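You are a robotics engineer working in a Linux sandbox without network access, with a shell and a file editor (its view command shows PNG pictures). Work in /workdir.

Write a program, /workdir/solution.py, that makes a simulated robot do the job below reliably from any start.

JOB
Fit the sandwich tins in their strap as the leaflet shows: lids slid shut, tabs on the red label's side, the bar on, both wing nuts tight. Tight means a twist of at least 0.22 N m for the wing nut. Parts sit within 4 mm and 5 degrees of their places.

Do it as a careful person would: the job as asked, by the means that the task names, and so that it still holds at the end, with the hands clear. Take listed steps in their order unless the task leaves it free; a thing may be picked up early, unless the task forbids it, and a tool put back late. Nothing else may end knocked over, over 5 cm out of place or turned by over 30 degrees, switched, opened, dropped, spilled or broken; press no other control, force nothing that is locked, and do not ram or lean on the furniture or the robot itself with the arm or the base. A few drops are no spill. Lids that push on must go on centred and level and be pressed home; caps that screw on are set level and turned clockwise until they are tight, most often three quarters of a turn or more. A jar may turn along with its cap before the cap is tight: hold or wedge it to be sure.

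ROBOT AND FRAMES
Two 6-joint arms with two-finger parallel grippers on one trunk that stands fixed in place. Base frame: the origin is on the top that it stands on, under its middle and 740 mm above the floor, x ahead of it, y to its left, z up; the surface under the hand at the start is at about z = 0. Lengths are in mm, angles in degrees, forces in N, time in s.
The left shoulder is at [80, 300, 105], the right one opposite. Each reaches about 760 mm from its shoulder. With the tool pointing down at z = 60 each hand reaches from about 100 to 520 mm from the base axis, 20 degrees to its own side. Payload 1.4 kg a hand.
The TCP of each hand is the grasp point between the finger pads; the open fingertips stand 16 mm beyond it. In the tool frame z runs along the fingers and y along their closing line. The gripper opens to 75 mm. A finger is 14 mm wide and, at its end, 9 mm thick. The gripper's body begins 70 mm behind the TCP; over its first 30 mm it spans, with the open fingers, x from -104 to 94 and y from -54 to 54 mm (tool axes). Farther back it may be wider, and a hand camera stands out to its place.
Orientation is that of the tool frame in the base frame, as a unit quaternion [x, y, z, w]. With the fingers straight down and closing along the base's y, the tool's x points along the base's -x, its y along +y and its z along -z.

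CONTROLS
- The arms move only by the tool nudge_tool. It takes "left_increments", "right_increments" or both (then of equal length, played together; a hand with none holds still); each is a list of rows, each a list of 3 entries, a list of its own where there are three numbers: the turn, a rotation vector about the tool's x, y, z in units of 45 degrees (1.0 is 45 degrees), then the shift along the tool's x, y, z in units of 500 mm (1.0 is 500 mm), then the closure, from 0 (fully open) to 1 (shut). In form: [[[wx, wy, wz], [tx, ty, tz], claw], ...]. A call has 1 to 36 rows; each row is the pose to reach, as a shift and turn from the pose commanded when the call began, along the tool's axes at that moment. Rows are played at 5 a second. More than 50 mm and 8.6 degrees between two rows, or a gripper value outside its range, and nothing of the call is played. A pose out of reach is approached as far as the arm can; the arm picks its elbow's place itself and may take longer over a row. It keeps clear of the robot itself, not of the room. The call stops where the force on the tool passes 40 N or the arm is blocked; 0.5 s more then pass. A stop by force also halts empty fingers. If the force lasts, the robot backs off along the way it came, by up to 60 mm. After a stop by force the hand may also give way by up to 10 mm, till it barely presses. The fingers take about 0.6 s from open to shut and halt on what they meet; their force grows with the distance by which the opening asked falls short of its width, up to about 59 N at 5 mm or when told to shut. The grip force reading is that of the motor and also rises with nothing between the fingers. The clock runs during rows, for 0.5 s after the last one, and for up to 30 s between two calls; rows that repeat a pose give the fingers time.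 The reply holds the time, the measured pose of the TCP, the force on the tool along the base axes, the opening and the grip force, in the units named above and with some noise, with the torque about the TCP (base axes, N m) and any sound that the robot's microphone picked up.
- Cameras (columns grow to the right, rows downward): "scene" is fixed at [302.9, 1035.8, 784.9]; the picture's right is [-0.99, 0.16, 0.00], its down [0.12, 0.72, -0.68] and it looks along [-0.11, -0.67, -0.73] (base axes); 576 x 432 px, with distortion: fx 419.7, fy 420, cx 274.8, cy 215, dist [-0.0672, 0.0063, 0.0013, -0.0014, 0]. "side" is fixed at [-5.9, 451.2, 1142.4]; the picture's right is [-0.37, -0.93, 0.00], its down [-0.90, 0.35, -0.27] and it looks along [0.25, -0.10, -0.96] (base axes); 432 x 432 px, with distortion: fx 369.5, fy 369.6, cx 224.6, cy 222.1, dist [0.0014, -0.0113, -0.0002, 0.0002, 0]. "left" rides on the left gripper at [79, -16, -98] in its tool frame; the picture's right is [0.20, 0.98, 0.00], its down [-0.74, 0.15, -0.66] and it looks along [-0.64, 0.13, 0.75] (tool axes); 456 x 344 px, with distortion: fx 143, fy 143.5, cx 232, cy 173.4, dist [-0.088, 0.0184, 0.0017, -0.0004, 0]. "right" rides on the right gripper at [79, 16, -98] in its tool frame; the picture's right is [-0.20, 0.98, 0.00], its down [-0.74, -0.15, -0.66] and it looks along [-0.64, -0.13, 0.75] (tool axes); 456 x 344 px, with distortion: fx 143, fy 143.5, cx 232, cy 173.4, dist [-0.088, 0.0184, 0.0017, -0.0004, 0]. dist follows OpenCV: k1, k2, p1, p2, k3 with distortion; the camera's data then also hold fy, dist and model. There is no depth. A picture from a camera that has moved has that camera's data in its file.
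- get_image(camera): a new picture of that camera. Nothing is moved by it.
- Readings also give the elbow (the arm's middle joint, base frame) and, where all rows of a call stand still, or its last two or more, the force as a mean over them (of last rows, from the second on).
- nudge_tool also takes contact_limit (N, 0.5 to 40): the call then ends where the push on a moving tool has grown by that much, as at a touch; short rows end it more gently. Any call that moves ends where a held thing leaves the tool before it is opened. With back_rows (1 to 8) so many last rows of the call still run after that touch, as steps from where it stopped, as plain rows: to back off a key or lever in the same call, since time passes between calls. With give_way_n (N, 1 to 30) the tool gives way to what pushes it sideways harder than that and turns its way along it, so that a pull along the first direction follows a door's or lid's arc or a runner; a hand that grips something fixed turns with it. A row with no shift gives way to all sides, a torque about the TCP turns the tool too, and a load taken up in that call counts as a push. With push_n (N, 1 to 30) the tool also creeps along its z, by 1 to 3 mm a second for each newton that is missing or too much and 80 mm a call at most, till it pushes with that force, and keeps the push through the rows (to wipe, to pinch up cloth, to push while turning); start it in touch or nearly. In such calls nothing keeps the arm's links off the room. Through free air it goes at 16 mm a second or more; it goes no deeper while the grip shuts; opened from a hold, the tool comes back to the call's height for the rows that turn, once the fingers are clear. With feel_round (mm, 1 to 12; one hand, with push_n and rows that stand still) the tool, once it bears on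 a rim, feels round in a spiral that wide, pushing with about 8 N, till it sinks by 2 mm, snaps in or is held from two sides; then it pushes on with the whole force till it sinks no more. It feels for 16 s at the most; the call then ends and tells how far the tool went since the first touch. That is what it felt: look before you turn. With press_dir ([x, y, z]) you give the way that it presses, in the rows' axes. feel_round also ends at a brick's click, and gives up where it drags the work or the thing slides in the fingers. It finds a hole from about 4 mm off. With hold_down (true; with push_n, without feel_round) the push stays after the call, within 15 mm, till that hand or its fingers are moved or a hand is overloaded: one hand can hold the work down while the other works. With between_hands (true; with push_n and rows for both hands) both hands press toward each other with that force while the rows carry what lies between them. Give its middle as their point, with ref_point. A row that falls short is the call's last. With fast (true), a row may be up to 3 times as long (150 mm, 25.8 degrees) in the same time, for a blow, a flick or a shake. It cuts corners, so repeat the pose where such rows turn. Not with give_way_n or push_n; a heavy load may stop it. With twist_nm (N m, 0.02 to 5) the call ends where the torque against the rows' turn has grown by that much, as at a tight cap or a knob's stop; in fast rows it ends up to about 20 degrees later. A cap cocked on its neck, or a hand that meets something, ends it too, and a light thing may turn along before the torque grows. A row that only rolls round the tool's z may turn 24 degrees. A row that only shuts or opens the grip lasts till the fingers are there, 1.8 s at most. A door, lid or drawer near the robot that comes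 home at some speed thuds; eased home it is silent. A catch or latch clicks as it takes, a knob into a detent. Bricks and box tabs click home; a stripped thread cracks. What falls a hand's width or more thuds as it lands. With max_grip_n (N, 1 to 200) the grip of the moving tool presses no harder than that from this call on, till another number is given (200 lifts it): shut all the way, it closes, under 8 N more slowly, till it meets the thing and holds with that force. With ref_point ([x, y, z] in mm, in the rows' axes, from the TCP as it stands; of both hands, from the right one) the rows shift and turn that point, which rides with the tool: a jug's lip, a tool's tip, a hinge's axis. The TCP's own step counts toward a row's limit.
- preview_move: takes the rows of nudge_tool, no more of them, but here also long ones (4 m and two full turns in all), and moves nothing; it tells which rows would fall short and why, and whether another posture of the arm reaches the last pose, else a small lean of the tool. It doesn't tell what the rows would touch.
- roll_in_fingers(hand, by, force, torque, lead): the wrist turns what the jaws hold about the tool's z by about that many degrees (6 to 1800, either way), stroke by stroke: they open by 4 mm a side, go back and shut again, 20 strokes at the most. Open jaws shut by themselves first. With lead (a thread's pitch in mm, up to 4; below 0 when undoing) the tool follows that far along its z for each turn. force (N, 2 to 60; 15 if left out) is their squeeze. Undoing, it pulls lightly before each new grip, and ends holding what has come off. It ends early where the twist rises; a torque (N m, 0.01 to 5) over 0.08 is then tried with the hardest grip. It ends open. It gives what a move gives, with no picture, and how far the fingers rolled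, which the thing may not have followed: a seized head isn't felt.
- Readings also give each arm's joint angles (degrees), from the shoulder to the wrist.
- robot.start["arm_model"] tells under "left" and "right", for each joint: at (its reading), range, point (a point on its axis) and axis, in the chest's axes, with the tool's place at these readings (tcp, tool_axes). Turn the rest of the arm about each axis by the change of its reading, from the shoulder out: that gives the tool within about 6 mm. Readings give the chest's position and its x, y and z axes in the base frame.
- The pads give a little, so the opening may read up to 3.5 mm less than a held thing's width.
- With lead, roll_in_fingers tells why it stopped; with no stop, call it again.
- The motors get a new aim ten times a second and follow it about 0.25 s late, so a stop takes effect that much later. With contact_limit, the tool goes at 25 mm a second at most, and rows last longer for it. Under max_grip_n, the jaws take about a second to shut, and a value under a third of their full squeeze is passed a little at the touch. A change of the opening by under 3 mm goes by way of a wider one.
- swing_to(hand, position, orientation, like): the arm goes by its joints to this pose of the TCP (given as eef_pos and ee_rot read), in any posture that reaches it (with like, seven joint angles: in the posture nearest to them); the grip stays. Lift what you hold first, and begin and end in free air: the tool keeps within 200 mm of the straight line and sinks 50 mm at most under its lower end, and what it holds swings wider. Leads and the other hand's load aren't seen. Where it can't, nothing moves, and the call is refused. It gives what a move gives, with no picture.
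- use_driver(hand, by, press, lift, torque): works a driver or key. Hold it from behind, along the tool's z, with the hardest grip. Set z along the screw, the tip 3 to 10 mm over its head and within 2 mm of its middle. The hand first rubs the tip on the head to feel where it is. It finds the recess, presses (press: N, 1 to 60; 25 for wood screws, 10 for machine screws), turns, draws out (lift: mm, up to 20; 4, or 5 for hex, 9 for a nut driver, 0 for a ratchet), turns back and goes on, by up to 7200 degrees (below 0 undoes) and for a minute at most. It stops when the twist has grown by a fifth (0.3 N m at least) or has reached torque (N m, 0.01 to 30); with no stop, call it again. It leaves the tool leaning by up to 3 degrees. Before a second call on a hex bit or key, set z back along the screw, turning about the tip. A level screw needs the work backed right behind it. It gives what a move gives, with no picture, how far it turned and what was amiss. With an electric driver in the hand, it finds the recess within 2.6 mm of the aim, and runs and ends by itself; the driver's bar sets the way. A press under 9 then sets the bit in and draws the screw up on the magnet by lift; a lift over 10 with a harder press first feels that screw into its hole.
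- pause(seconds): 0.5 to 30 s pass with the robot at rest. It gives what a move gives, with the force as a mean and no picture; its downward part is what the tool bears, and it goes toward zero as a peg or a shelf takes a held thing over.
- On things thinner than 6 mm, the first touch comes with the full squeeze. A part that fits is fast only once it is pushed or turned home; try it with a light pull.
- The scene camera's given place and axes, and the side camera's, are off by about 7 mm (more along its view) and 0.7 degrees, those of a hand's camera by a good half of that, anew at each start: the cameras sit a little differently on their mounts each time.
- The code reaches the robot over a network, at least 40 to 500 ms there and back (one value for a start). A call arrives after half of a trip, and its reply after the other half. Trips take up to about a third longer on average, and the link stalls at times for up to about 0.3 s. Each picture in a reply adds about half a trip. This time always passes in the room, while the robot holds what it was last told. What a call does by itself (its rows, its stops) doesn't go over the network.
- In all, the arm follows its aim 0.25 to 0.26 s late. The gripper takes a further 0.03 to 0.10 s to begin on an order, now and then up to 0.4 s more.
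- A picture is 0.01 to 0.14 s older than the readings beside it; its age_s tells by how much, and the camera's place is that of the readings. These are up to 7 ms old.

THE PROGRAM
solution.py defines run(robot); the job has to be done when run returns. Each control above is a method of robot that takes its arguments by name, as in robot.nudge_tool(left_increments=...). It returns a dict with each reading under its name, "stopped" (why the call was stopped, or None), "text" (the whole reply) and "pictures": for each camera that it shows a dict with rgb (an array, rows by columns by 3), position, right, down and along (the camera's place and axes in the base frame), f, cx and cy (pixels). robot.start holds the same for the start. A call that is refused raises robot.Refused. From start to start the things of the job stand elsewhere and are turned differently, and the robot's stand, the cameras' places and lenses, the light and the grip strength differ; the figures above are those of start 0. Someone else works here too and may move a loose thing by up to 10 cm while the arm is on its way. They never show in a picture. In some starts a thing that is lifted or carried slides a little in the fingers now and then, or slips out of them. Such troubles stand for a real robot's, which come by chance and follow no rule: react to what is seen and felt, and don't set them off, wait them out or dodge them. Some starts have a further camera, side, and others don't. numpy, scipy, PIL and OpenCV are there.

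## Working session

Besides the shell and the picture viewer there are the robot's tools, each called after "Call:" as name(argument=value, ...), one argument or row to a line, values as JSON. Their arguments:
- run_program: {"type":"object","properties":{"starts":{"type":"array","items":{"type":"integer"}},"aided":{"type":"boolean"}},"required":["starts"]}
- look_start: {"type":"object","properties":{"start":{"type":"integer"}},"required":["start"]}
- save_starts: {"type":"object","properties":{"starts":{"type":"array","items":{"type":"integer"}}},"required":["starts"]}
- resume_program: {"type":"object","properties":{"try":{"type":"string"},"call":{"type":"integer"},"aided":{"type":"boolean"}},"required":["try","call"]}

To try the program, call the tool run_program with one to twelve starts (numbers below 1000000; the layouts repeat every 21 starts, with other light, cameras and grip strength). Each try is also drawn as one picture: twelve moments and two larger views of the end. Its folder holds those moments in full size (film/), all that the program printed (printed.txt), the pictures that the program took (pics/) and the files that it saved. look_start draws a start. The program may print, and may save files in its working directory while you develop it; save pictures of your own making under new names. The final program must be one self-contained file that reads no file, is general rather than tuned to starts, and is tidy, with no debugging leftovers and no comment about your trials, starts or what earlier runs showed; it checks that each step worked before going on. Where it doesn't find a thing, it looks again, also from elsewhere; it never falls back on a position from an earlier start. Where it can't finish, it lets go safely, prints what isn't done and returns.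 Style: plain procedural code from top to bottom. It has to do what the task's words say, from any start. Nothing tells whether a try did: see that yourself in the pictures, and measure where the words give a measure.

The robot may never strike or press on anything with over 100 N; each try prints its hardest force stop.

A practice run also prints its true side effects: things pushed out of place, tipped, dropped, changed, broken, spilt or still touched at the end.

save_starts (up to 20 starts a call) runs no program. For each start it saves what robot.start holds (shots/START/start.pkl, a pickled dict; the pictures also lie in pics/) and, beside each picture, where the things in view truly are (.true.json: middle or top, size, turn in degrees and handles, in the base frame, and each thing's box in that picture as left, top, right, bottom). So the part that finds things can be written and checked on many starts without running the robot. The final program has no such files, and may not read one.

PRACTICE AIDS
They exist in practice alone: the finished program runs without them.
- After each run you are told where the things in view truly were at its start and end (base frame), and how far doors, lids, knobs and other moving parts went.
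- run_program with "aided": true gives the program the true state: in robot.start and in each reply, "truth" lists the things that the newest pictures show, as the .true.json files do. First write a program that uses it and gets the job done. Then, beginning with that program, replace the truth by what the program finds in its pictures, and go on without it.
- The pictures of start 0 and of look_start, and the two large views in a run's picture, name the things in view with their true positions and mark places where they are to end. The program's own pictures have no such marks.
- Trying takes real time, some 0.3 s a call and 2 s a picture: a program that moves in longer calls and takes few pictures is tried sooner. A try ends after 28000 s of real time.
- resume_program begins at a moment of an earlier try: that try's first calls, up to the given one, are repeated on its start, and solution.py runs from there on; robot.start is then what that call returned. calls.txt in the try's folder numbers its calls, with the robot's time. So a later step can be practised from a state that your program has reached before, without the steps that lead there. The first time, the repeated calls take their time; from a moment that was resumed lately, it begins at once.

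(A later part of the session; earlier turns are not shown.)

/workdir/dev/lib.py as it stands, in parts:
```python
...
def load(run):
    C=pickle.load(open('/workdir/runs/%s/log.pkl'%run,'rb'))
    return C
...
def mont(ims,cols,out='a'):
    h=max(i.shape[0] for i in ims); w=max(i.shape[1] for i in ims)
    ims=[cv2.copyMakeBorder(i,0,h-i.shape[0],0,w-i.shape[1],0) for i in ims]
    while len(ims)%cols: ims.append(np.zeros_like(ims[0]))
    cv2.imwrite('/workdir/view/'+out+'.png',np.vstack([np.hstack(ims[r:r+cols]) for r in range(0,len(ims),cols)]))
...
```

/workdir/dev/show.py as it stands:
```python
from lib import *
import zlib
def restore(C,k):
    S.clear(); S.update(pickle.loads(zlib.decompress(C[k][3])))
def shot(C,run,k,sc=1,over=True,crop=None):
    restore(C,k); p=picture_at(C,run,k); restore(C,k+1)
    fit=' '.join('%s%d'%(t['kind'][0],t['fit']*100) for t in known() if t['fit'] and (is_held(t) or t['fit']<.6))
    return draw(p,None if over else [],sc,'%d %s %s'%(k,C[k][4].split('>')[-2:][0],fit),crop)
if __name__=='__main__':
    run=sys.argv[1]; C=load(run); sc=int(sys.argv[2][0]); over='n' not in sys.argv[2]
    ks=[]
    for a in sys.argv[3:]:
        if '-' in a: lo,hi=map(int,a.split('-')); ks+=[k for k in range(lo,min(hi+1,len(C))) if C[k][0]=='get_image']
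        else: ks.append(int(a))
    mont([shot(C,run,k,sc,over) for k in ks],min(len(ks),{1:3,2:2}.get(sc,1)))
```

View /workdir/view/a.png

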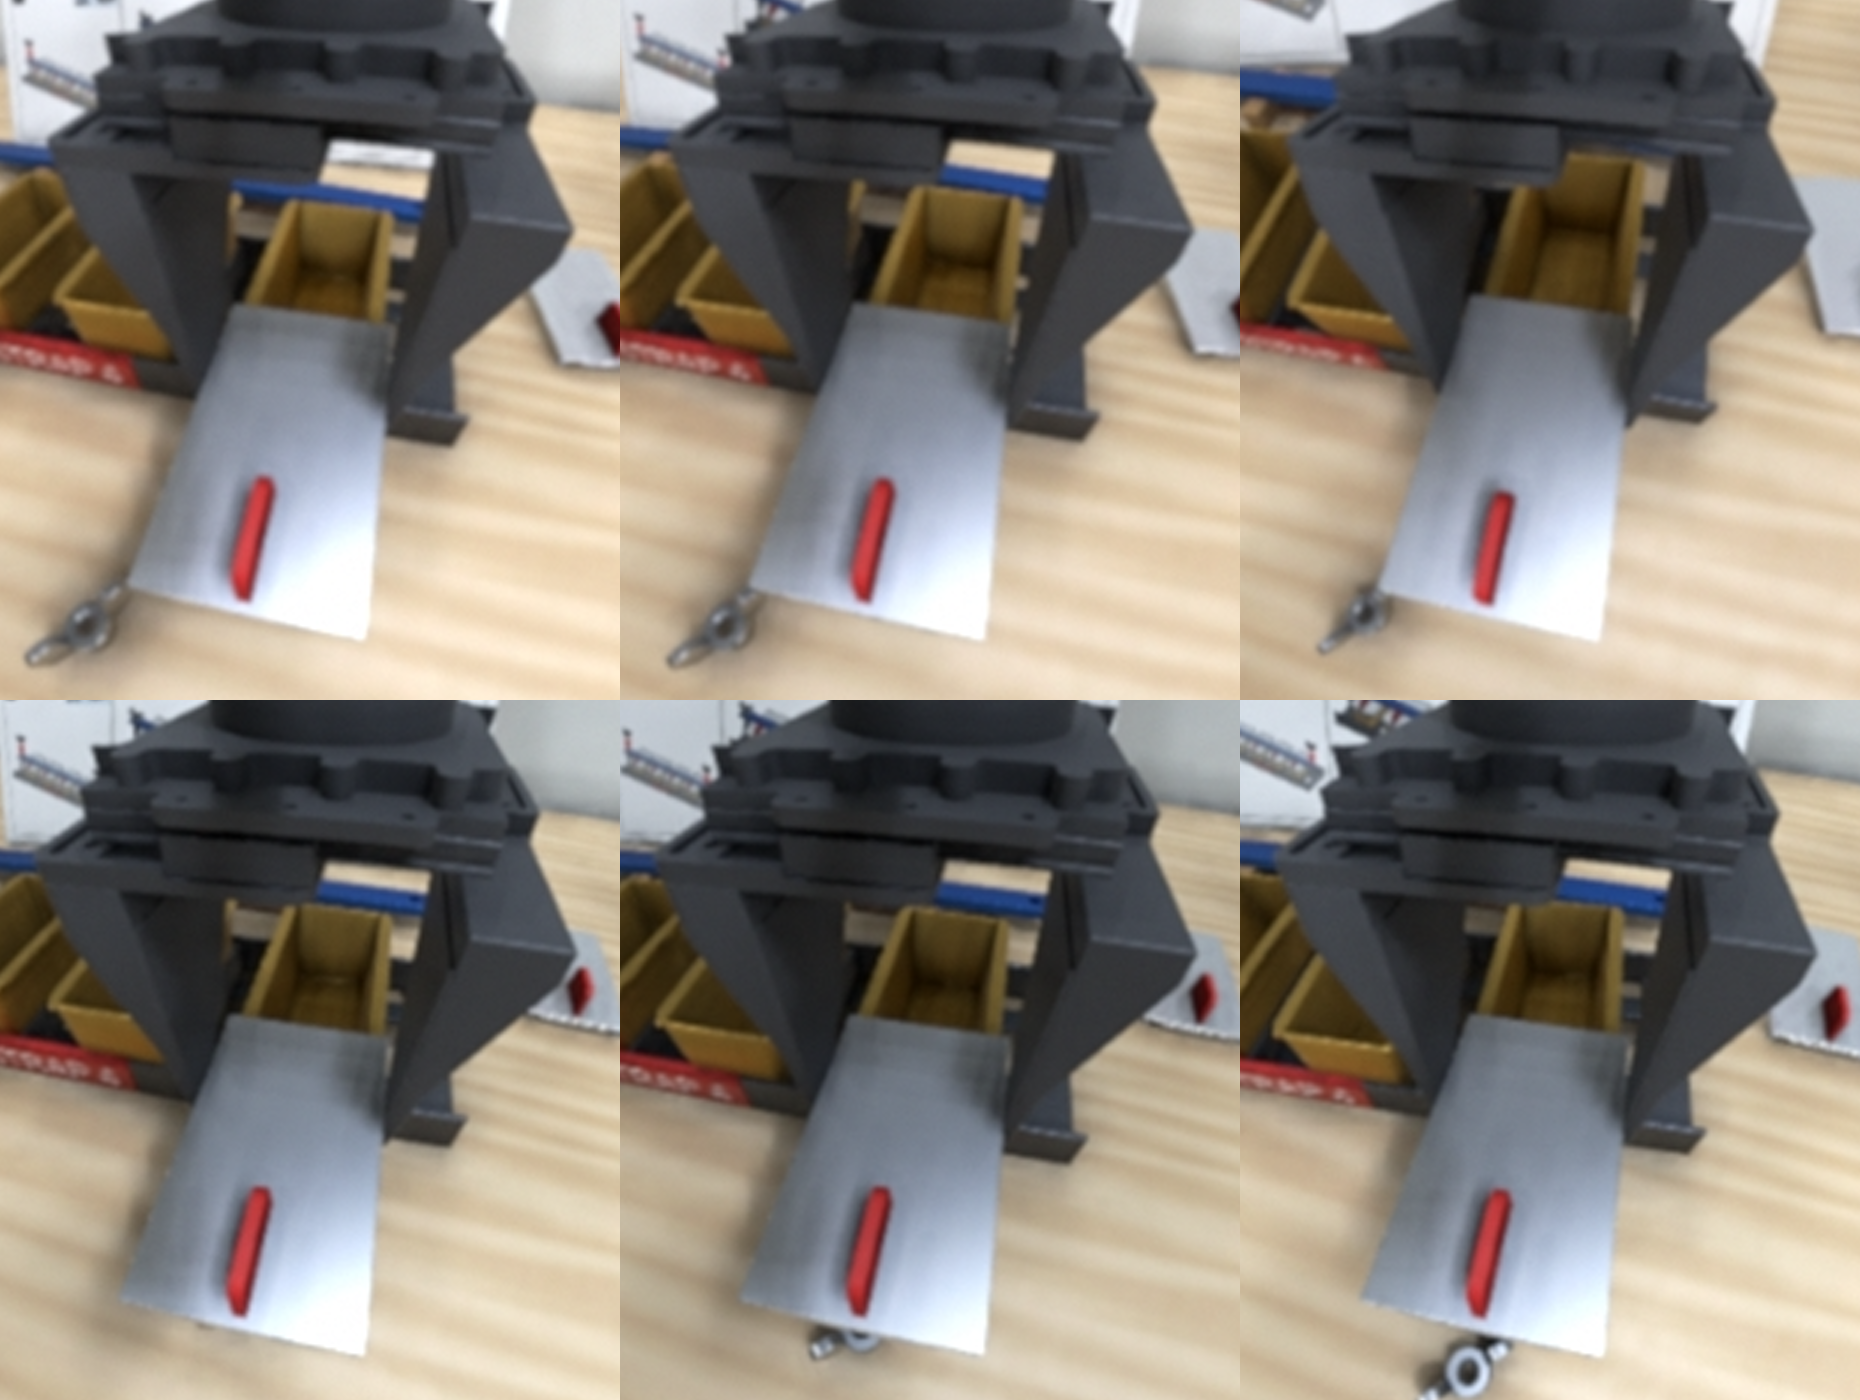

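```bash
cd /workdir; for s in 0 13; do echo == $s; grep -A200 -m1 'gauge' runs/014_start$s/log.txt | cut -c1-170 | head -120; done; echo == 11; tail -22 runs/014_start11/log.txt | cut -c1-170
```

```text
== 0
#308 gauge [119.    7.8  14.   -0.    0.   -6.3] 0.8
#310 gauge [118.9   7.8  14.   -0.    0.   -6.3] 0.84
#310 plan bar 387 [(17, 21.6, 0, False)]
#320 grip bar [ 0.3 -0.4 -0.4  0.1 -0.   0. ] 0.82 [-0.6, 0.9, 0.2]
#323 held 21.2 [-0.  -0.1 -0.6  0.1  1.8 -0.4] 0.84
#334 bar over [-0.   0.2  4.1 -0.1  0.1 -0. ] 0.85
#335   ! lay_bar>ease stopped in row
#336 bar on [ 1.4 -1.  -7.8 -0.3 -0.3  0.2] 0.86 [-0.4, -0.1, -0.8]
#337   ! lay_bar>ease stopped in row
#340 left bar [-0.6 -1.1 52.5  0.1 -0.  -0. ] 0.81
#340 plan nut 164 [(8, 35, 0, False)]
#349   ! pick>ease stopped in row
#350 grip nut [ 0.3 -0.1 -1.8  0.  -0.  -0.1] 0.7 [-0.2, 1.2, 1.6]
#353 held 33.8 [ 0.2  0.1  0.  -0.1 -0.6 -0.4] 0.65
#358   ! home_in>ease stopped in row
#360   ! home_in>ease stopped in row
#362   ! home_in>ease stopped in row
#364   ! home_in>ease stopped in row
#364 nut over [-0.2  0.6  9.9  0.1 -0.2 -0.1] 0.76 [-0.5 -0.3 23.6]
#365   ! start_nut>ease stopped in row
#366 nut on [-0.6  1.1  9.3 -0.1  0.   0.1] 0.81 [-0.8, -0.2, 0.2] [-0.4 -0.3 23.6]
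#369   ! home_in>ease stopped in row
#371   ! home_in>ease stopped in row
#373   ! home_in>ease stopped in row
#375   ! home_in>ease stopped in row
#375 nut over [-1.7 -0.1  8.9 -0.1  0.   0. ] 0.76 [-0.7 -0.4 23.7]
#376   ! start_nut>ease stopped in row
#377 nut on [-1.6  0.7  9.1 -0.3 -0.2  0.2] 0.69 [0.6, -0.4, 0.0] [-0.9 -0.4 23.7]
#380   ! home_in>ease stopped in row
#382   ! home_in>ease stopped in row
#384   ! home_in>ease stopped in row
#386   ! home_in>ease stopped in row
#386 nut over [-4.8 -1.2  8.3 -0.1  0.8 -0.1] 0.71 [-0.7 -0.6 23.8]
#387   ! start_nut>ease stopped in row
#388 nut on [-4.7 -1.1  8.8 -0.3  0.4 -0.2] 0.75 [-0.1, 0.4, -0.3] [-0.6 -0.7 23.9]
#391   ! home_in>ease stopped in row
#393   ! home_in>ease stopped in row
#395   ! home_in>ease stopped in row
#397   ! home_in>ease stopped in row
#397 nut over [-0.7 -2.1  8.4 -0.2 -0.4  0.1] 0.72 [-1.8 -0.5 24. ]
#398   ! start_nut>ease stopped in row
#399 nut on [-1.7 -2.2  8.3 -0.4  0.1  0.2] 0.74 [-1.5, 1.1, -0.7] [-1.7 -0.5 24.1]
#402   ! home_in>ease stopped in row
#404   ! home_in>ease stopped in row
#406   ! home_in>ease stopped in row
#408   ! home_in>ease stopped in row
#408 nut over [-1.3 -1.9  8.2 -0.2 -0.3 -0.3] 0.77 [-2.1 -0.9 24.3]
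#409   ! start_nut>ease stopped in row
#410 nut on [-1.7 -2.7  8.3 -0.2 -0.4 -0.3] 0.76 [-2.6, 1.9, 0.4] [-2.3 -1.  24.4]
#413   ! home_in>ease stopped in row
#415   ! home_in>ease stopped in row
#419 nut over [-2.2 -2.4  6.7 -0.3  0.6 -0.3] 0.74 [-3.1 -1.1 24.6]
#420   ! start_nut>ease stopped in row
#421 nut on [-3.9 -2.3  7.6 -0.4  0.5 -0.4] 0.75 [-1.0, 1.2, -0.1] [-3.3 -1.1 24.8]
#424   ! home_in>ease stopped in row
#426   ! home_in>ease left hand out of reach, approached as far as the arm can: row 1 (row 1: joint 4 at its end (1 is at the shoulder); short by 4.0 mm and 1.0 degrees)
#428   ! home_in>ease left hand out of reach, approached as far as the arm can: row 2 (row 2: joint 4 at its end (1 is at the shoulder); short by 6.0 mm and 1.0 degrees)
#430   ! home_in>ease left hand out of reach, approached as far as the arm can: row 2 (row 2: joint 4 at its end (1 is at the shoulder); short by 5.0 mm and 1.0 degrees)
#430 nut over [-7.1 -2.   5.9 -1.2  0.9 -0.3] 0.76 [-4.1 -0.7 25.6]
#431   ! start_nut>ease stopped in row
#432 nut on [-10.1  -2.6   4.6  -1.3   0.4  -0.2] 0.77 [2.0, -1.4, 3.1] [-4.7 -0.6 25.7]
#433   ! start_nut>move left hand out of reach, approached as far as the arm can: row 1 (row 1: joint 4 at its end (1 is at the shoulder); short by 6.0 mm and 1.0 degrees
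#435   ! home_in>ease left hand out of reach, approached as far as the arm can: row 1 (row 1: joint 4 at its end (1 is at the shoulder); short by 4.0 mm and 1.0 degrees)
#437   ! home_in>ease left hand out of reach, approached as far as the arm can: row 1 (row 1: joint 4 at its end (1 is at the shoulder); short by 4.0 mm and 1.0 degrees)
#439   ! home_in>ease left hand out of reach, approached as far as the arm can: row 1 (row 1: joint 4 at its end (1 is at the shoulder); short by 4.0 mm and 1.0 degrees)
#441   ! home_in>ease left hand out of reach, approached as far as the arm can: row 1 (row 1: joint 4 at its end (1 is at the shoulder); short by 4.0 mm and 1.0 degrees)
#441 nut over [-9.1 -2.2  3.6 -1.8 -1.5 -0.4] 0.79 [-5.5 -0.6 26.1]
#442   ! start_nut>ease left hand out of reach, approached as far as the arm can: row 1 (row 1: joint 4 at its end (1 is at the shoulder); short by 5.0 mm and 0.0 degrees
#443 nut on [-8.9 -2.1  3.5 -1.8 -2.  -0.4] 0.8 [1.2, -0.7, 1.5] [-5.7 -0.6 26.1]
#444   ! start_nut>move left hand out of reach, approached as far as the arm can: row 1 (row 1: joint 4 at its end (1 is at the shoulder); short by 5.0 mm and 3.0 degrees
#445   ! set_down>travel left hand out of reach, approached as far as the arm can: row 1 (row 1: joint 4 at its end (1 is at the shoulder); short by 24.0 mm and 5.0 degre
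#447   ! set_down>move left hand out of reach, approached as far as the arm can: row 1 (row 1: joint 4 at its end (1 is at the shoulder); short by 10.0 mm and 1.0 degrees
#448   ! set_down>ease left hand out of reach, approached as far as the arm can: row 1 (row 1: joint 4 at its end (1 is at the shoulder); short by 4.0 mm and 1.0 degrees)
#450   ! set_down>move left hand out of reach, approached as far as the arm can: row 1 (row 1: joint 4 at its end (1 is at the shoulder); short by 12.0 mm and 3.0 degrees
#451 AGAIN nut
#452   ! withdraw>move left hand out of reach, approached as far as the arm can: row 1 (row 1: joint 4 at its end (1 is at the shoulder); short by 7.0 mm and 1.0 degrees)
#453   ! withdraw>travel left hand out of reach, approached as far as the arm can: row 1 (row 1: joint 4 at its end (1 is at the shoulder); short by 32.0 mm and 5.0 degre
== 13
#365 gauge [111.9   1.8  14.   -0.   -0.    1.8] 0.74
#367 gauge [112.    0.8  14.   -0.   -0.    1.7] 0.84
#367 plan bar 453 [(23, 21.6, 0, False)]
#377 grip bar [-0.2  0.3 -1.6 -0.  -0.2  0.1] 0.86 [0.8, -0.3, -0.5]
#380 held 21.2 [-0.   0.1 -1.2  0.   0.3 -0. ] 0.84
#391 bar over [-0.  -0.4  4.6 -0.   0.1 -0.1] 0.84
#393 bar on [ 0.4 -0.1 -8.1  0.  -0.2 -0. ] 0.85 [-0.2, 0.2, -1.4]
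#397 left bar [ 0.2  1.2 52.5  0.  -0.  -0.1] 0.86
#397 plan nut 183 [(0, 35, 0, False)]
#407 grip nut [-0.4 -0.7  0.3  0.1 -0.1 -0.1] 0.69 [0.7, 0.4, 0.8]
#410 SLIP? nut 0.54
#410 held 33.8 [-3.5 -0.  -5.1  0.8 27.3  2.6] 0.61
#411   ! bring>travel left hand out of reach, approached as far as the arm can: row 9 (row 9: joint 4 at its end (1 is at the shoulder); short by 20.0 mm and 6.0 degrees)
#412 SLIP? nut 0.42
#423 nut over [-0.6  0.4  3.1  0.1 -0.1  0. ] 0.69 [-5.4  1.4 32.4]
#424   ! start_nut>ease stopped in row
#425 nut on [ -0.5  -0.1 -10.4  -0.2   0.2   0. ] 0.73 [0.4, 0.7, 2.5] [-5.5  1.3 32.5]
#426   ! leave_on_stud>set_opening heard: thud
#427 nut left [   0.  -180.    66.6    0.     0.     3.6] 0.45
#427 strokes 90 0
#429 regrip 35 -14.17 [   0.  -180.    66.6    0.     0.   -16.4] 0.44
#431 BAD WIDTH nut 5.4 35
#434 regrip 35 -14.24 [   0.  -180.    66.6    0.     0.   -16.4] 0.42
#436 BAD WIDTH nut 5.3 35
#439 regrip 35 -54.25 [   0.  -180.    66.6    0.     0.   -56.4] 0.48
#441 BAD WIDTH nut 4.7 35
#444 regrip 35 -34.28 [   0.  -180.    66.6    0.     0.   -36.4] 0.39
#446 BAD WIDTH nut 4.9 35
#449 regrip 35 -74.29 [   0.  -180.    66.6    0.     0.   -76.4] 0.44
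#451 BAD WIDTH nut 4.9 35
#454 regrip 35 -14.28 [   0.  -180.    66.6    0.     0.   -16.4] 0.39
#456 BAD WIDTH nut 5.0 35
#459 regrip 35 -14.28 [   0.  -180.    66.6    0.     0.   -16.4] 0.49
#461 BAD WIDTH nut 5.2 35
#464 regrip 35 -54.27 [   0.  -180.    66.6    0.     0.   -56.4] 0.41
#466 BAD WIDTH nut 4.9 35
#469 regrip 35 -34.28 [   0.  -180.    66.6    0.     0.   -36.4] 0.38
#471 BAD WIDTH nut 4.8 35
#474 regrip 35 -74.28 [   0.  -180.    66.6    0.     0.   -76.4] 0.4
#476 BAD WIDTH nut 5.1 35
#479 regrip 35 -34.28 [   0.  -180.    66.6    0.     0.   -36.4] 0.35
#481 BAD WIDTH nut 5.4 35
#484 regrip 35 -74.29 [   0.  -180.    66.6    0.     0.   -76.4] 0.41
#486 BAD WIDTH nut 4.9 35
#489 regrip 35 -114.28 [   0.  -180.    66.6   -0.    -0.  -116.4] 0.39
#491 regrip 35 65.72 [   0.  -180.    66.6   -0.    -0.  -116.4] 0.35
#493 BAD WIDTH nut 5.4 35
#496 regrip 35 85.7 [   0.  -180.    66.6   -0.    -0.   -96.4] 0.33
#498 BAD WIDTH nut 4.8 35
#501 regrip 35 125.68 [   0.  -180.    66.6    0.     0.   -56.4] 0.41
#503 regrip 35 -54.35 [   0.  -180.    66.6    0.     0.   -56.4] 0.38
#505 BAD WIDTH nut 5.2 35
#508 regrip 35 -34.33 [   0.  -180.    66.6    0.     0.   -36.4] 0.38
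#510 BAD WIDTH nut 5.0 35
#513 regrip 35 -74.33 [   0.  -180.    66.6    0.     0.   -76.4] 0.46
#515 BAD WIDTH nut 5.0 35
#518 regrip 35 -34.3 [   0.  -180.    66.6    0.     0.   -36.4] 0.36
#520 BAD WIDTH nut 4.9 35
#523 regrip 35 -74.3 [   0.  -180.    66.6    0.     0.   -76.4] 0.45
#525 BAD WIDTH nut 4.9 35
#528 regrip 35 -54.27 [   0.  -180.    66.6    0.     0.   -56.4] 0.35
#530 BAD WIDTH nut 5.2 35
#533 regrip 35 -34.29 [   0.  -180.    66.6    0.     0.   -36.4] 0.4
#535 BAD WIDTH nut 4.8 35
#538 regrip 35 -74.3 [   0.  -180.    66.6    0.     0.   -76.4] 0.45
#540 BAD WIDTH nut 5.0 35
#541 AGAIN nut
#541 strokes 90 0
#543 regrip 35 -34.27 [   0.  -180.    66.6    0.     0.   -36.4] 0.36
#545 BAD WIDTH nut 5.0 35
#548 regrip 35 -74.31 [   0.  -180.    66.6    0.     0.   -76.4] 0.42
#550 BAD WIDTH nut 5.1 35
#553 regrip 35 -54.28 [   0.  -180.    66.6    0.     0.   -56.4] 0.38
#555 BAD WIDTH nut 5.0 35
#558 regrip 35 -34.29 [   0.  -180.    66.6    0.     0.   -36.4] 0.36
#560 BAD WIDTH nut 4.9 35
#563 regrip 35 -74.31 [   0.  -180.    66.6    0.     0.   -76.4] 0.45
#565 BAD WIDTH nut 5.1 35
#568 regrip 35 -134.28 [   0.  -180.    66.6   -0.    -0.  -136.4] 0.35
#570 regrip 35 45.74 [   0.  -180.    66.6   -0.    -0.  -136.4] 0.36
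#572 BAD WIDTH nut 5.1 35
#575 regrip 35 5.72 [   0.  -180.    66.6   -0.    -0.  -176.4] 0.39
#577 BAD WIDTH nut 5.4 35
#580 regrip 35 -14.24 [   0.  -180.    66.6    0.     0.   163.6] 0.41
#582 BAD WIDTH nut 5.3 35
#585 regrip 35 -54.27 [   0.  -180.    66.6    0.     0.   123.6] 0.43
#587 BAD WIDTH nut 5.2 35
#590 regrip 35 -94.3 [   0.  -180.    66.6    0.     0.    83.6] 0.4
#592 BAD WIDTH nut 5.1 35
#595 regrip 35 125.67 [   0.  -180.    66.6    0.     0.   123.6] 0.4
#597 regrip 35 -34.35 [   0.  -180.    66.6    0.     0.   143.6] 0.37
#599 BAD WIDTH nut 5.1 35
#602 regrip 35 -74.35 [   0.  -180.    66.6    0.     0.   103.6] 0.38
#604 BAD WIDTH nut 5.2 35
#607 regrip 35 -134.33 [   0.  -180.    66.6    0.     0.    43.6] 0.38
#609 regrip 35 65.68 [   0.  -180.    66.6    0.     0.    63.6] 0.37
#611 BAD WIDTH nut 4.9 35
#614 regrip 35 85.66 [   0.  -180.    66.6    0.     0.    83.6] 0.34
#616 BAD WIDTH nut 5.0 35
#619 regrip 35 125.67 [   0.  -180.    66.6    0.     0.   123.6] 0.4
#621 regrip 35 -34.31 [   0.  -180.    66.6    0.     0.   143.6] 0.38
#623 BAD WIDTH nut 5.1 35
#626 regrip 35 -74.3 [   0.  -180.    66.6    0.     0.   103.6] 0.41
#628 BAD WIDTH nut 5.1 35
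#631 regrip 35 -14.26 [   0.  -180.    66.6    0.     0.   163.6] 0.38
#633 BAD WIDTH nut 5.1 35
#636 regrip 35 -74.21 [   0.  -180.    66.6    0.     0.   103.6] 0.41
#638 BAD WIDTH nut 5.2 35
#641 regrip 35 -34.21 [   0.  -180.    66.6    0.     0.   143.6] 0.35
#643 BAD WIDTH nut 4.8 35
#646 regrip 35 -94.17 [   0.  -180.    66.6    0.     0.    83.6] 0.48
#648 BAD WIDTH nut 5.1 35
#649 AGAIN nut
#649 strokes 90 0
#651 regrip 35 45.82 [   0.  -180.    66.6    0.     0.    43.6] 0.39
#653 BAD WIDTH nut 5.3 35
#656 regrip 35 105.85 [   0.  -180.    66.6    0.     0.   103.6] 0.38
#658 regrip 35 -34.16 [   0.  -180.    66.6    0.     0.   143.6] 0.43
#660 BAD WIDTH nut 5.1 35
#663 regrip 35 -74.17 [   0.  -180.    66.6    0.     0.   103.6] 0.38
== 11
#126 held 55.2 [ 1.5 -0.1  0.6 -0.3 -0.2 -0.1] 0.84
#139   ! seat_tin>ease stopped in row
#140 tin seated [ 1.8  0.3  1.2 -0.2 -0.4 -0.5] 0.83
#143 left tin [ 1.3 41.8  2.  -0.  -0.  -0.3] 0.83
#143 plan tin 721 [(186, 5, 128, True)]
#153 grip tin [-2.1  1.  -0.4  0.  -0.2  0.1] 0.8 [-3.8, -0.3, -0.6]
#156 held 6.8 [ 4.3  0.2  1.9 -0.5  0.6  0.5] 0.83
#163 plan tin 444 [(10, 56, 10, False)]
#173 grip tin [ 0.7 -0.6  2.   0.1 -0.  -0. ] 0.75 [2.8, 1.1, 0.8]
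#176 held 55.6 [-0.8 -0.3  0.5  0.  -0.4 -0. ] 0.79
#189   ! seat_tin>ease stopped in row
#190 tin seated [ 1.4 -0.   1.   0.1 -0.  -0.1] 0.81
#193 left tin [  1.5 123.3   2.3   0.1   0.1  -0.2] 0.84
#193 plan lid 259 [(0, 61, 0, False)]
#203 grip lid [ 0.2 -0.3 -0.1 -0.   0.1 -0. ] 0.76 [0.2, 0.1, 0.5]
#206 held 60.6 [ 0.2 -0.2 -0.3  0.1  0.5 -0.2] 0.76
#216 lid [-85.9   0.2   1.5  -0.    1.3  -0.2] 0.77 0.81 [-2.5, 1.0, 2.3]
#218 lid [-47.4   0.3  -0.5  -0.1  -0.8   0.2] 0.79 0.82 [-2.3, 0.9, -0.1]
#220 lid [-6.   0.8  0.1 -0.  -0.4 -0.1] 0.77 None [-1.6, 0.7, 0.5]
#221   ! slide_lid>ease stopped in row
#222 lid [0.5 0.5 0.8 0.1 1.  0.2] 0.78 None [1.5, -1.7, 3.7]
#225 left lid [-0.   0.5 43.6  0.  -0.   0.2] 0.82
```

```bash
cd /workdir/dev; export OMP_NUM_THREADS=1; grep -A200 -m1 'plan nut' ../runs/014_start15/log.txt | cut -c1-150 | grep -v 'stroke False' | head -70; python - <<'E'
from show import *
ims=[]
run='014_start13'; C=load(run)
for k in (407,410,412,423):
    a=shot(C,run,k,6,False); b=shot(C,run,k,6,True)
    ims+= [a[800:1300,1150:1650],b[800:1300,1150:1650]]
mont(ims[0::2]+ims[1::2],4)
E
```

```text
#511 plan nut 204 [(0, 35, 0, False)]
#521 grip nut [ 0.   0.2  0.6 -0.  -0.2 -0.5] 0.69 [0.3, -0.5, 0.5]
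#524 held 33.9 [ 0.6  0.1  0.1 -0.1  0.1 -0.2] 0.69
#534 nut over [-0.1  0.1  3.3 -0.1  0.1  0.1] 0.82 [-0.3 -0.4 21.3]
#535   ! start_nut>ease stopped in row
#536 nut on [-0.3 -0.4 -9.9 -0.2  0.5  0. ] 0.78 [0.2, 0.7, -0.3] [ 0.  -0.4 21.4]
#538 nut left [  -0.  -180.    66.8   -0.1    0.1    4.9] 0.77
#538 strokes 90 0
#540 regrip 35 2.06 [  -0.1 -180.    66.6   -0.1    0.3    4.5] 0.8
#546 regrip 35 90.32 [  -0.1 -180.    66.9   -0.1   -0.3  -87.1] 0.77
#552 regrip 35 89.53 [  -0.3 -179.9   65.3   -0.2   -0.3  -87.9] 0.76
#558 regrip 35 90.25 [  -0.1 -180.    65.    -0.1   -0.3  -87.2] 0.74
#564 regrip 35 91.64 [  -0.2 -179.8   64.3   -0.1   -0.4  -85.8] 0.77
#570 regrip 35 89.29 [  -0.2 -179.8   63.4   -0.1   -0.3  -88.2] 0.77
#576 regrip 35 90.88 [  -0.1 -179.9   63.2   -0.1   -0.2  -86.6] 0.76
#582 regrip 35 92.12 [  -0.2 -179.8   62.9    0.    -0.3  -85.4] 0.77
#588 regrip 35 89.75 [  -0.1 -179.9   62.8   -0.1   -0.1  -87.8] 0.78
#594 regrip 35 91.63 [  -0.1 -179.9   62.1    0.    -0.2  -85.9] 0.73
#600 regrip 35 91.19 [  -0.1 -179.9   62.1   -0.1   -0.2  -86.3] 0.75
#606 regrip 35 91.19 [  -0.1 -180.    61.5    0.    -0.3  -86.4] 0.75
#612 regrip 35 90.62 [  -0.2 -179.9   61.     0.    -0.2  -86.9] 0.76
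#615   ! fit_nut>tighten_nut stopped in row 27 (left hand): the torque grew by the amount asked; the commanded pose is now the measured one
#615 stroke True -61.01 -0.08 [-0.4, 2.6, -1.4] 33.6
#616   twist -61.33 0.06 33.6
#617   twist -61.34 0.06 33.6
#618   twist -61.91 0.1 33.6
#619   twist -62.39 0.16 33.6
#620   twist -63.05 0.14 33.6
#621   twist -63.95 0.18 33.6
#622   twist -65.25 0.1 33.6
#623   twist -66.49 0.16 33.6
#624   twist -67.8 0.18 33.6
#625   twist -69.04 0.18 33.6
#626   twist -70.12 0.18 33.6
#627   twist -71.36 0.22 33.6
#628   twist -72.09 0.23 33.6
#629   twist -72.66 0.22 33.6
#630   twist -73.74 0.22 33.6
#631   twist -74.76 0.24 33.6
#632   twist -76.1 0.24 33.6
#633   twist -77.18 0.24 33.6
#634   twist -78.0 0.28 33.6
#635   twist -79.28 0.28 33.6
#636   twist -80.21 0.28 33.6
#637   twist -81.39 0.29 33.6
#638   twist -82.57 0.38 33.6
#641 tight [   0.  -180.2   60.9    0.1    0.1  -78.9] 0.78
#641 plan nut 279 [(20, 35, 20, False)]
#652 grip nut [ 0.9  0.4  1.3 -0.2 -0.1 -0.2] 0.67 [0.4, -0.5, 0.2]
#655 held 33.5 [-0.  -0.1  0.1  0.1 -0.2  1. ] 0.69
#666 nut over [-0.4 -0.1  3.6  0.1 -0.1  0.1] 0.77 [ 2.7  0.2 22.2]
#667   ! start_nut>ease stopped in row
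#668 nut on [ 0.3  0.2 -9.4  0.1 -0.   0.2] 0.76 [-4.0, 0.9, -4.4] [ 2.9  0.2 22.2]
#670 nut left [  0.1 180.   67.4   0.    0.1  48.2] 0.74
#670 strokes 45 30
#672 regrip 35 -0.65 [  0.1 180.   67.3  -0.1   0.2  47.4] 0.71
#678 regrip 14.8 48.37 [  0.1 180.   67.4  -0.1   0.    6.4] 0.78
#684 regrip 35 42.1 [ -0.1 180.   66.4  -0.   -0.2 -89.8] 0.7
#690 regrip 14.8 46.67 [  0.  180.   66.3  -0.   -0.    4.7] 0.78
#696 regrip 35 41.85 [ -0.  180.1  65.6  -0.1  -0.1 -90. ] 0.74
#702 regrip 14.8 48.63 [  0.1 180.   64.9   0.3   0.    6.8] 0.72
#708 regrip 35 45.3 [  0.1 180.1  64.4  -0.1  -0.2 -86.5] 0.67
#714 regrip 14.8 44.27 [ -0.1 180.   64.3   0.2  -0.1   2.4] 0.72
#720 regrip 35 42.63 [  0.  180.2  63.5  -0.2  -0.2 -89.1] 0.71
#726 regrip 14.8 48.56 [  0.1 180.   65.1  -0.2  -0.1   6.9] 0.78
#732 regrip 35 44.23 [  0.1 180.   64.4  -0.1   0.  -87.5] 0.72
#738 regrip 14.8 48.33 [  0.1 180.   65.3  -0.    0.    6.6] 0.78
#744 regrip 35 43.14 [  0.1 180.   64.3  -0.1   0.  -88.5] 0.64
#750 regrip 14.8 46.57 [  0.1 180.   63.9  -0.    0.    4.9] 0.74
#756 regrip 35 43.37 [ -0.  180.2  62.5  -0.2  -0.1 -88.3] 0.71Traceback (most recent call last):
  File "<stdin>", line 5, in <module>
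  File "/workdir/dev/show.py", line 6, in shot
    restore(C,k); p=picture_at(C,run,k); restore(C,k+1)
                    ~~~~~~~~~~^^^^^^^^^
  File "/workdir/dev/lib.py", line 18, in picture_at
    return take_picture()
  File "/workdir/src/b_see.py", line 106, in take_picture
    picture = dict(S["robot"].get_image(camera="left")["pictures"]["left"])
                   ~~~~~~~~~~~~~~~~~~~~^^^^^^^^^^^^^^^
  File "/workdir/dev/lib.py", line 14, in get_image
    r=s.C[s.i][2]; return dict(r,pictures={camera:dict(r['pictures'][camera],rgb=rgb(s.C,s.run,s.i,camera))})
                                                       ~~~~~~~~~~~~~^^^^^^^^
KeyError: 'left'
```

View /workdir/view/a.png

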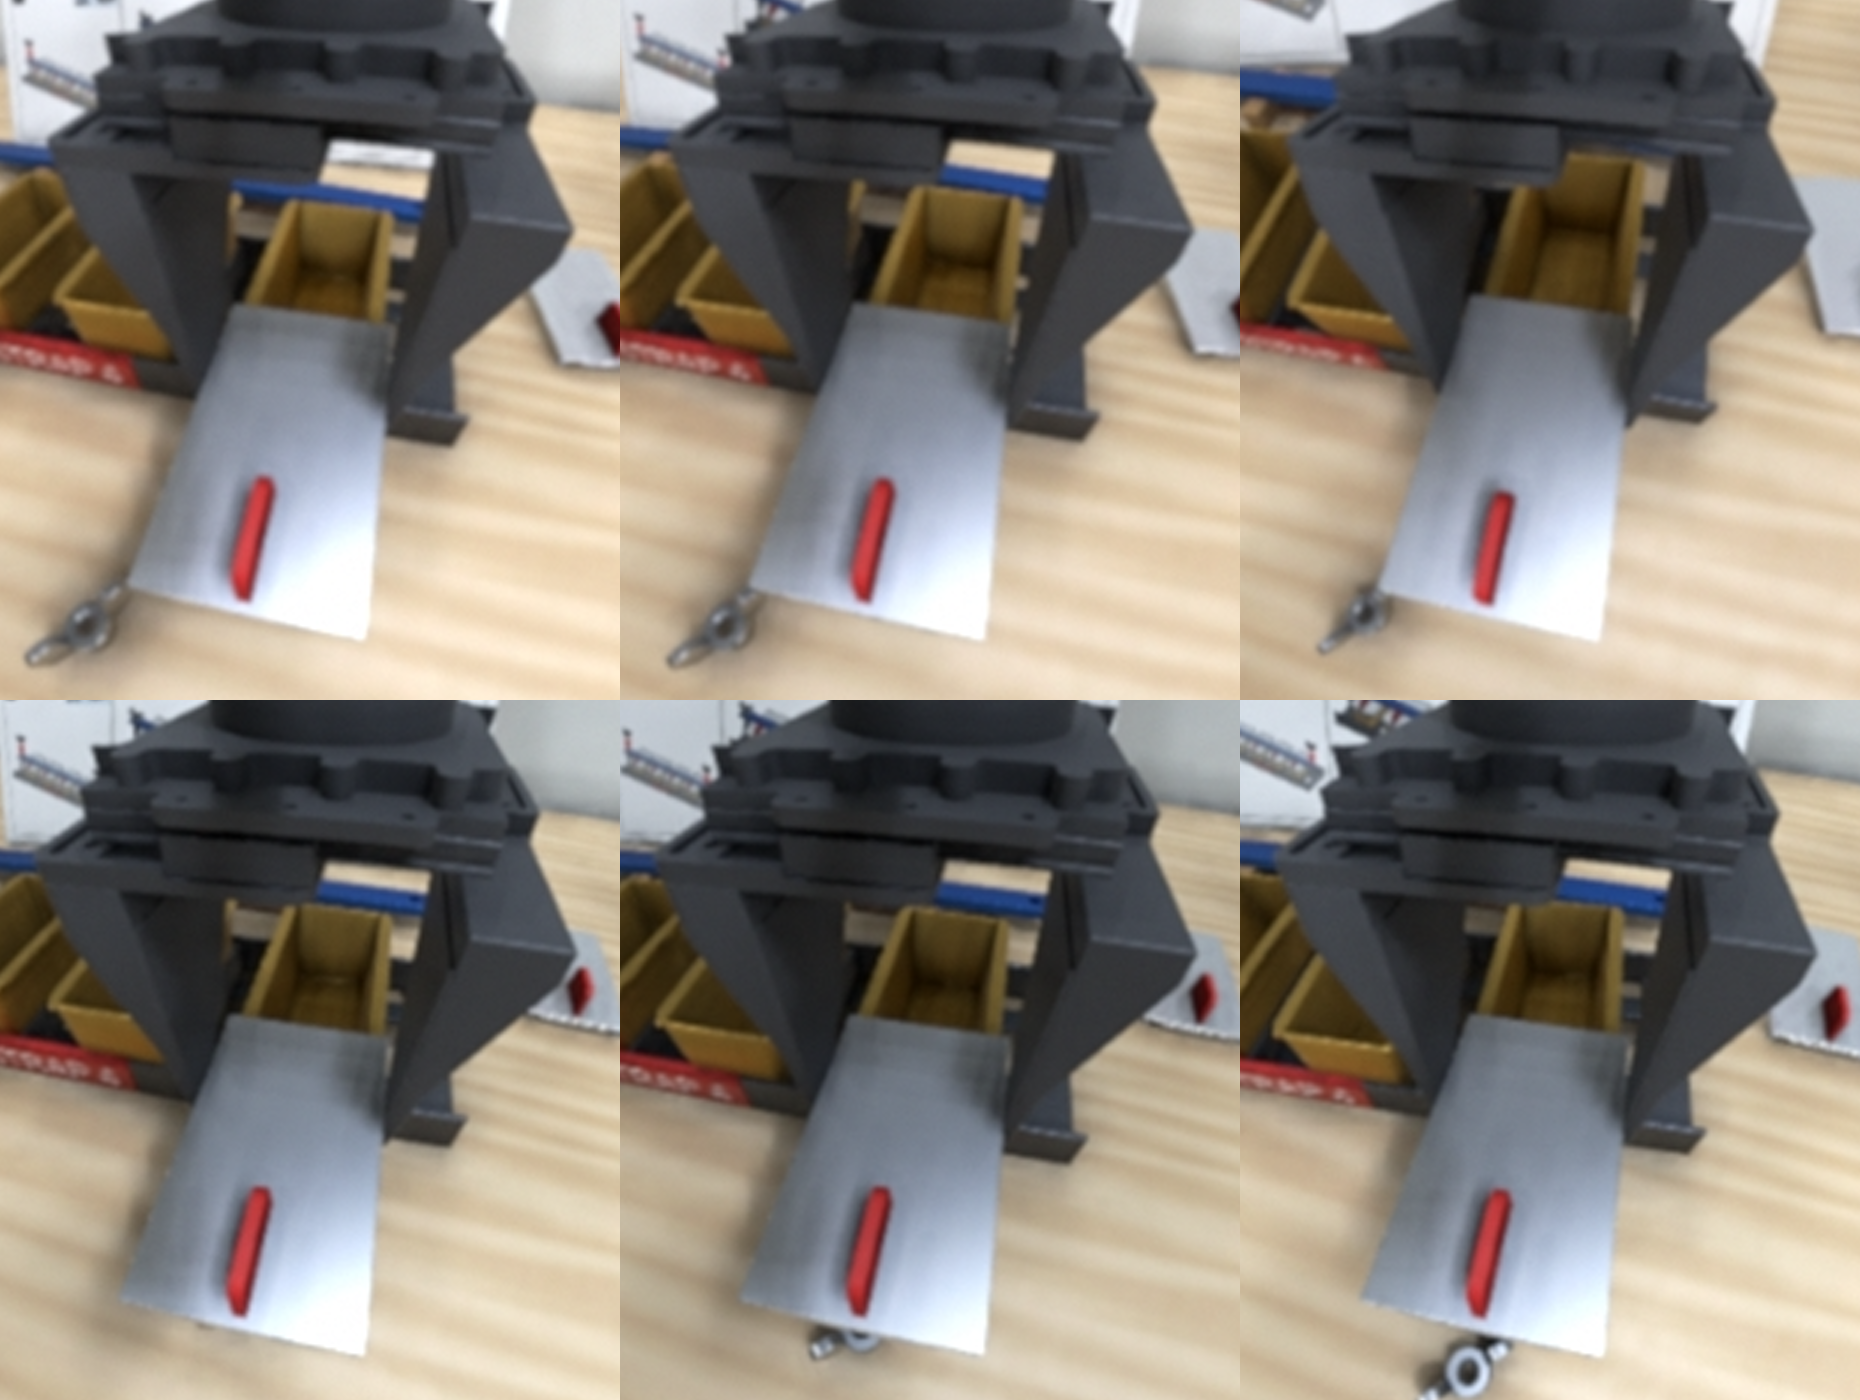

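```bash
cd /workdir/dev; export OMP_NUM_THREADS=1; grep  'stroke \|twist\|tight' ../runs/014_start15/log.txt | cut -c1-100 | awk 'NR<=14 || NR>38' | awk '{printf "%s | ", $0} NR%2==0{print ""}'; python - <<'E'
from show import *
ims=[]
run='014_start13'; C=load(run)
for k in (407,410,412,422):
    a=shot(C,run,k,6,False); b=shot(C,run,k,6,True)
    ims+= [a[800:1300,1150:1650],b[800:1300,1150:1650]]
mont(ims[0::2]+ims[1::2],4)
E
```

```text
#543 stroke False -90.01 0.09 [2.6, -2.4, 0.4] 33.8 | #549 stroke False -89.92 0.02 [0.4, -1.6, 5.2] 33.7 | 
#555 stroke False -90.21 0.06 [1.6, -1.0, 0.4] 33.4 | #561 stroke False -89.91 0.01 [0.1, -0.6, 5.4] 33.6 | 
#567 stroke False -89.85 0.03 [0.7, -3.0, 4.8] 33.6 | #573 stroke False -89.75 0.05 [0.4, -1.7, 2.8] 33.5 | 
#579 stroke False -89.87 0.03 [0.1, -1.8, 4.6] 33.7 | #585 stroke False -90.13 0.06 [1.7, -1.7, 2.0] 33.8 | 
#591 stroke False -89.2 0.04 [-0.5, -0.7, 0.6] 33.9 | #597 stroke False -89.6 0.03 [1.5, -1.2, 0.9] 33.7 | 
#603 stroke False -89.89 0.05 [0.7, 0.0, 0.4] 33.5 | #609 stroke False -89.91 0.05 [1.5, -1.4, 3.7] 33.8 | 
#615   ! fit_nut>tighten_nut stopped in row 27 (left hand): the torque grew by the amount asked; the | #615 stroke True -61.01 -0.08 [-0.4, 2.6, -1.4] 33.6 | 
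#675 stroke False -45.1 0.02 [2.8, 0.8, 0.6] 33.8 | #681 stroke False -44.7 0.01 [-3.5, -0.7, -0.1] 13.8 | 
#687 stroke False -45.0 0.07 [-4.2, -2.2, -0.1] 33.7 | #693 stroke False -44.9 0.04 [-3.6, -0.6, -0.6] 13.6 | 
#699 stroke False -44.98 0.06 [-3.6, -2.5, -0.4] 33.6 | #705 stroke False -44.51 0.04 [-3.8, -1.6, 1.6] 13.5 | 
#711 stroke False -45.02 0.03 [1.8, -0.5, 4.5] 33.9 | #717 stroke False -44.93 0.05 [-4.0, -1.1, -0.4] 13.7 | 
#723 stroke False -44.83 0.01 [-2.8, -1.3, 0.2] 33.8 | #729 stroke False -44.79 0.04 [-2.7, -0.3, 0.9] 13.6 | 
#735 stroke False -44.74 0.07 [-3.8, -1.8, -0.3] 33.7 | #741 stroke False -44.78 -0.01 [-4.6, -2.0, 0.2] 13.7 | 
#747 stroke False -45.13 0.04 [-3.9, -2.2, -0.5] 33.6 | #753 stroke False -44.55 0.02 [-3.5, -1.6, 1.9] 13.6 | 
#759 stroke False -44.9 0.05 [-2.9, -1.6, 0.2] 33.6 | #765 stroke False -44.29 0.06 [-2.9, -1.3, 0.7] 13.7 | 
#771 stroke False -45.12 0.05 [-3.1, -1.9, -5.9] 33.7 | #777 stroke False -44.78 0.04 [-3.4, -1.5, -0.7] 13.6 | 
#783 stroke False -44.59 0.06 [-4.4, -2.3, 0.6] 33.6 | #789 stroke False -44.68 0.02 [-3.7, -1.8, -0.3] 13.6 | 
#795 stroke False -44.95 0.04 [-4.5, -1.2, -0.3] 33.3 | #801 stroke False -44.93 0.02 [-2.3, -1.2, 0.1] 13.5 | 
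#807 stroke False -45.09 0.02 [-3.3, -1.9, 0.3] 33.5 | #813 stroke False -44.94 0.05 [1.8, -0.7, 4.8] 13.8 | 
#819 stroke False -45.16 0.06 [0.7, -1.7, -0.4] 33.5 | #825   ! fit_nut>tighten_nut stopped in row 7 (left hand): the torque grew by the amount asked; the  | 
#825 stroke True 14.63 -0.1 [-2.3, 0.5, 0.2] 13.5 | #826   twist 14.35 0.02 13.5 | 
#827   twist 14.27 0.05 13.5 | #828   twist 13.76 0.05 13.5 | 
#829   twist 13.2 0.09 13.5 | #830   twist 12.24 0.13 13.5 | 
#831   twist 11.18 0.15 13.5 | #832   twist 10.2 0.2 13.5 | 
#833   twist 9.12 0.14 13.5 | #834   twist 8.04 0.17 13.5 | 
#835   twist 6.99 0.18 13.5 | #836   twist 5.68 0.18 13.5 | 
#837   twist 4.87 0.2 13.5 | #838   twist 3.79 0.27 13.6 | 
#839   twist 2.48 0.19 13.6 | #840   twist 1.42 0.21 13.6 | 
#841   twist 0.33 0.24 13.6 | #842   twist -1.11 0.26 13.6 | 
#843   twist -2.03 0.25 13.6 | #844   twist -3.15 0.29 13.6 | 
#845   twist -4.17 0.31 13.6 | #848 tight [  0.1 180.   60.6  -0.    0.1 -47.1] 0.65 | 
```

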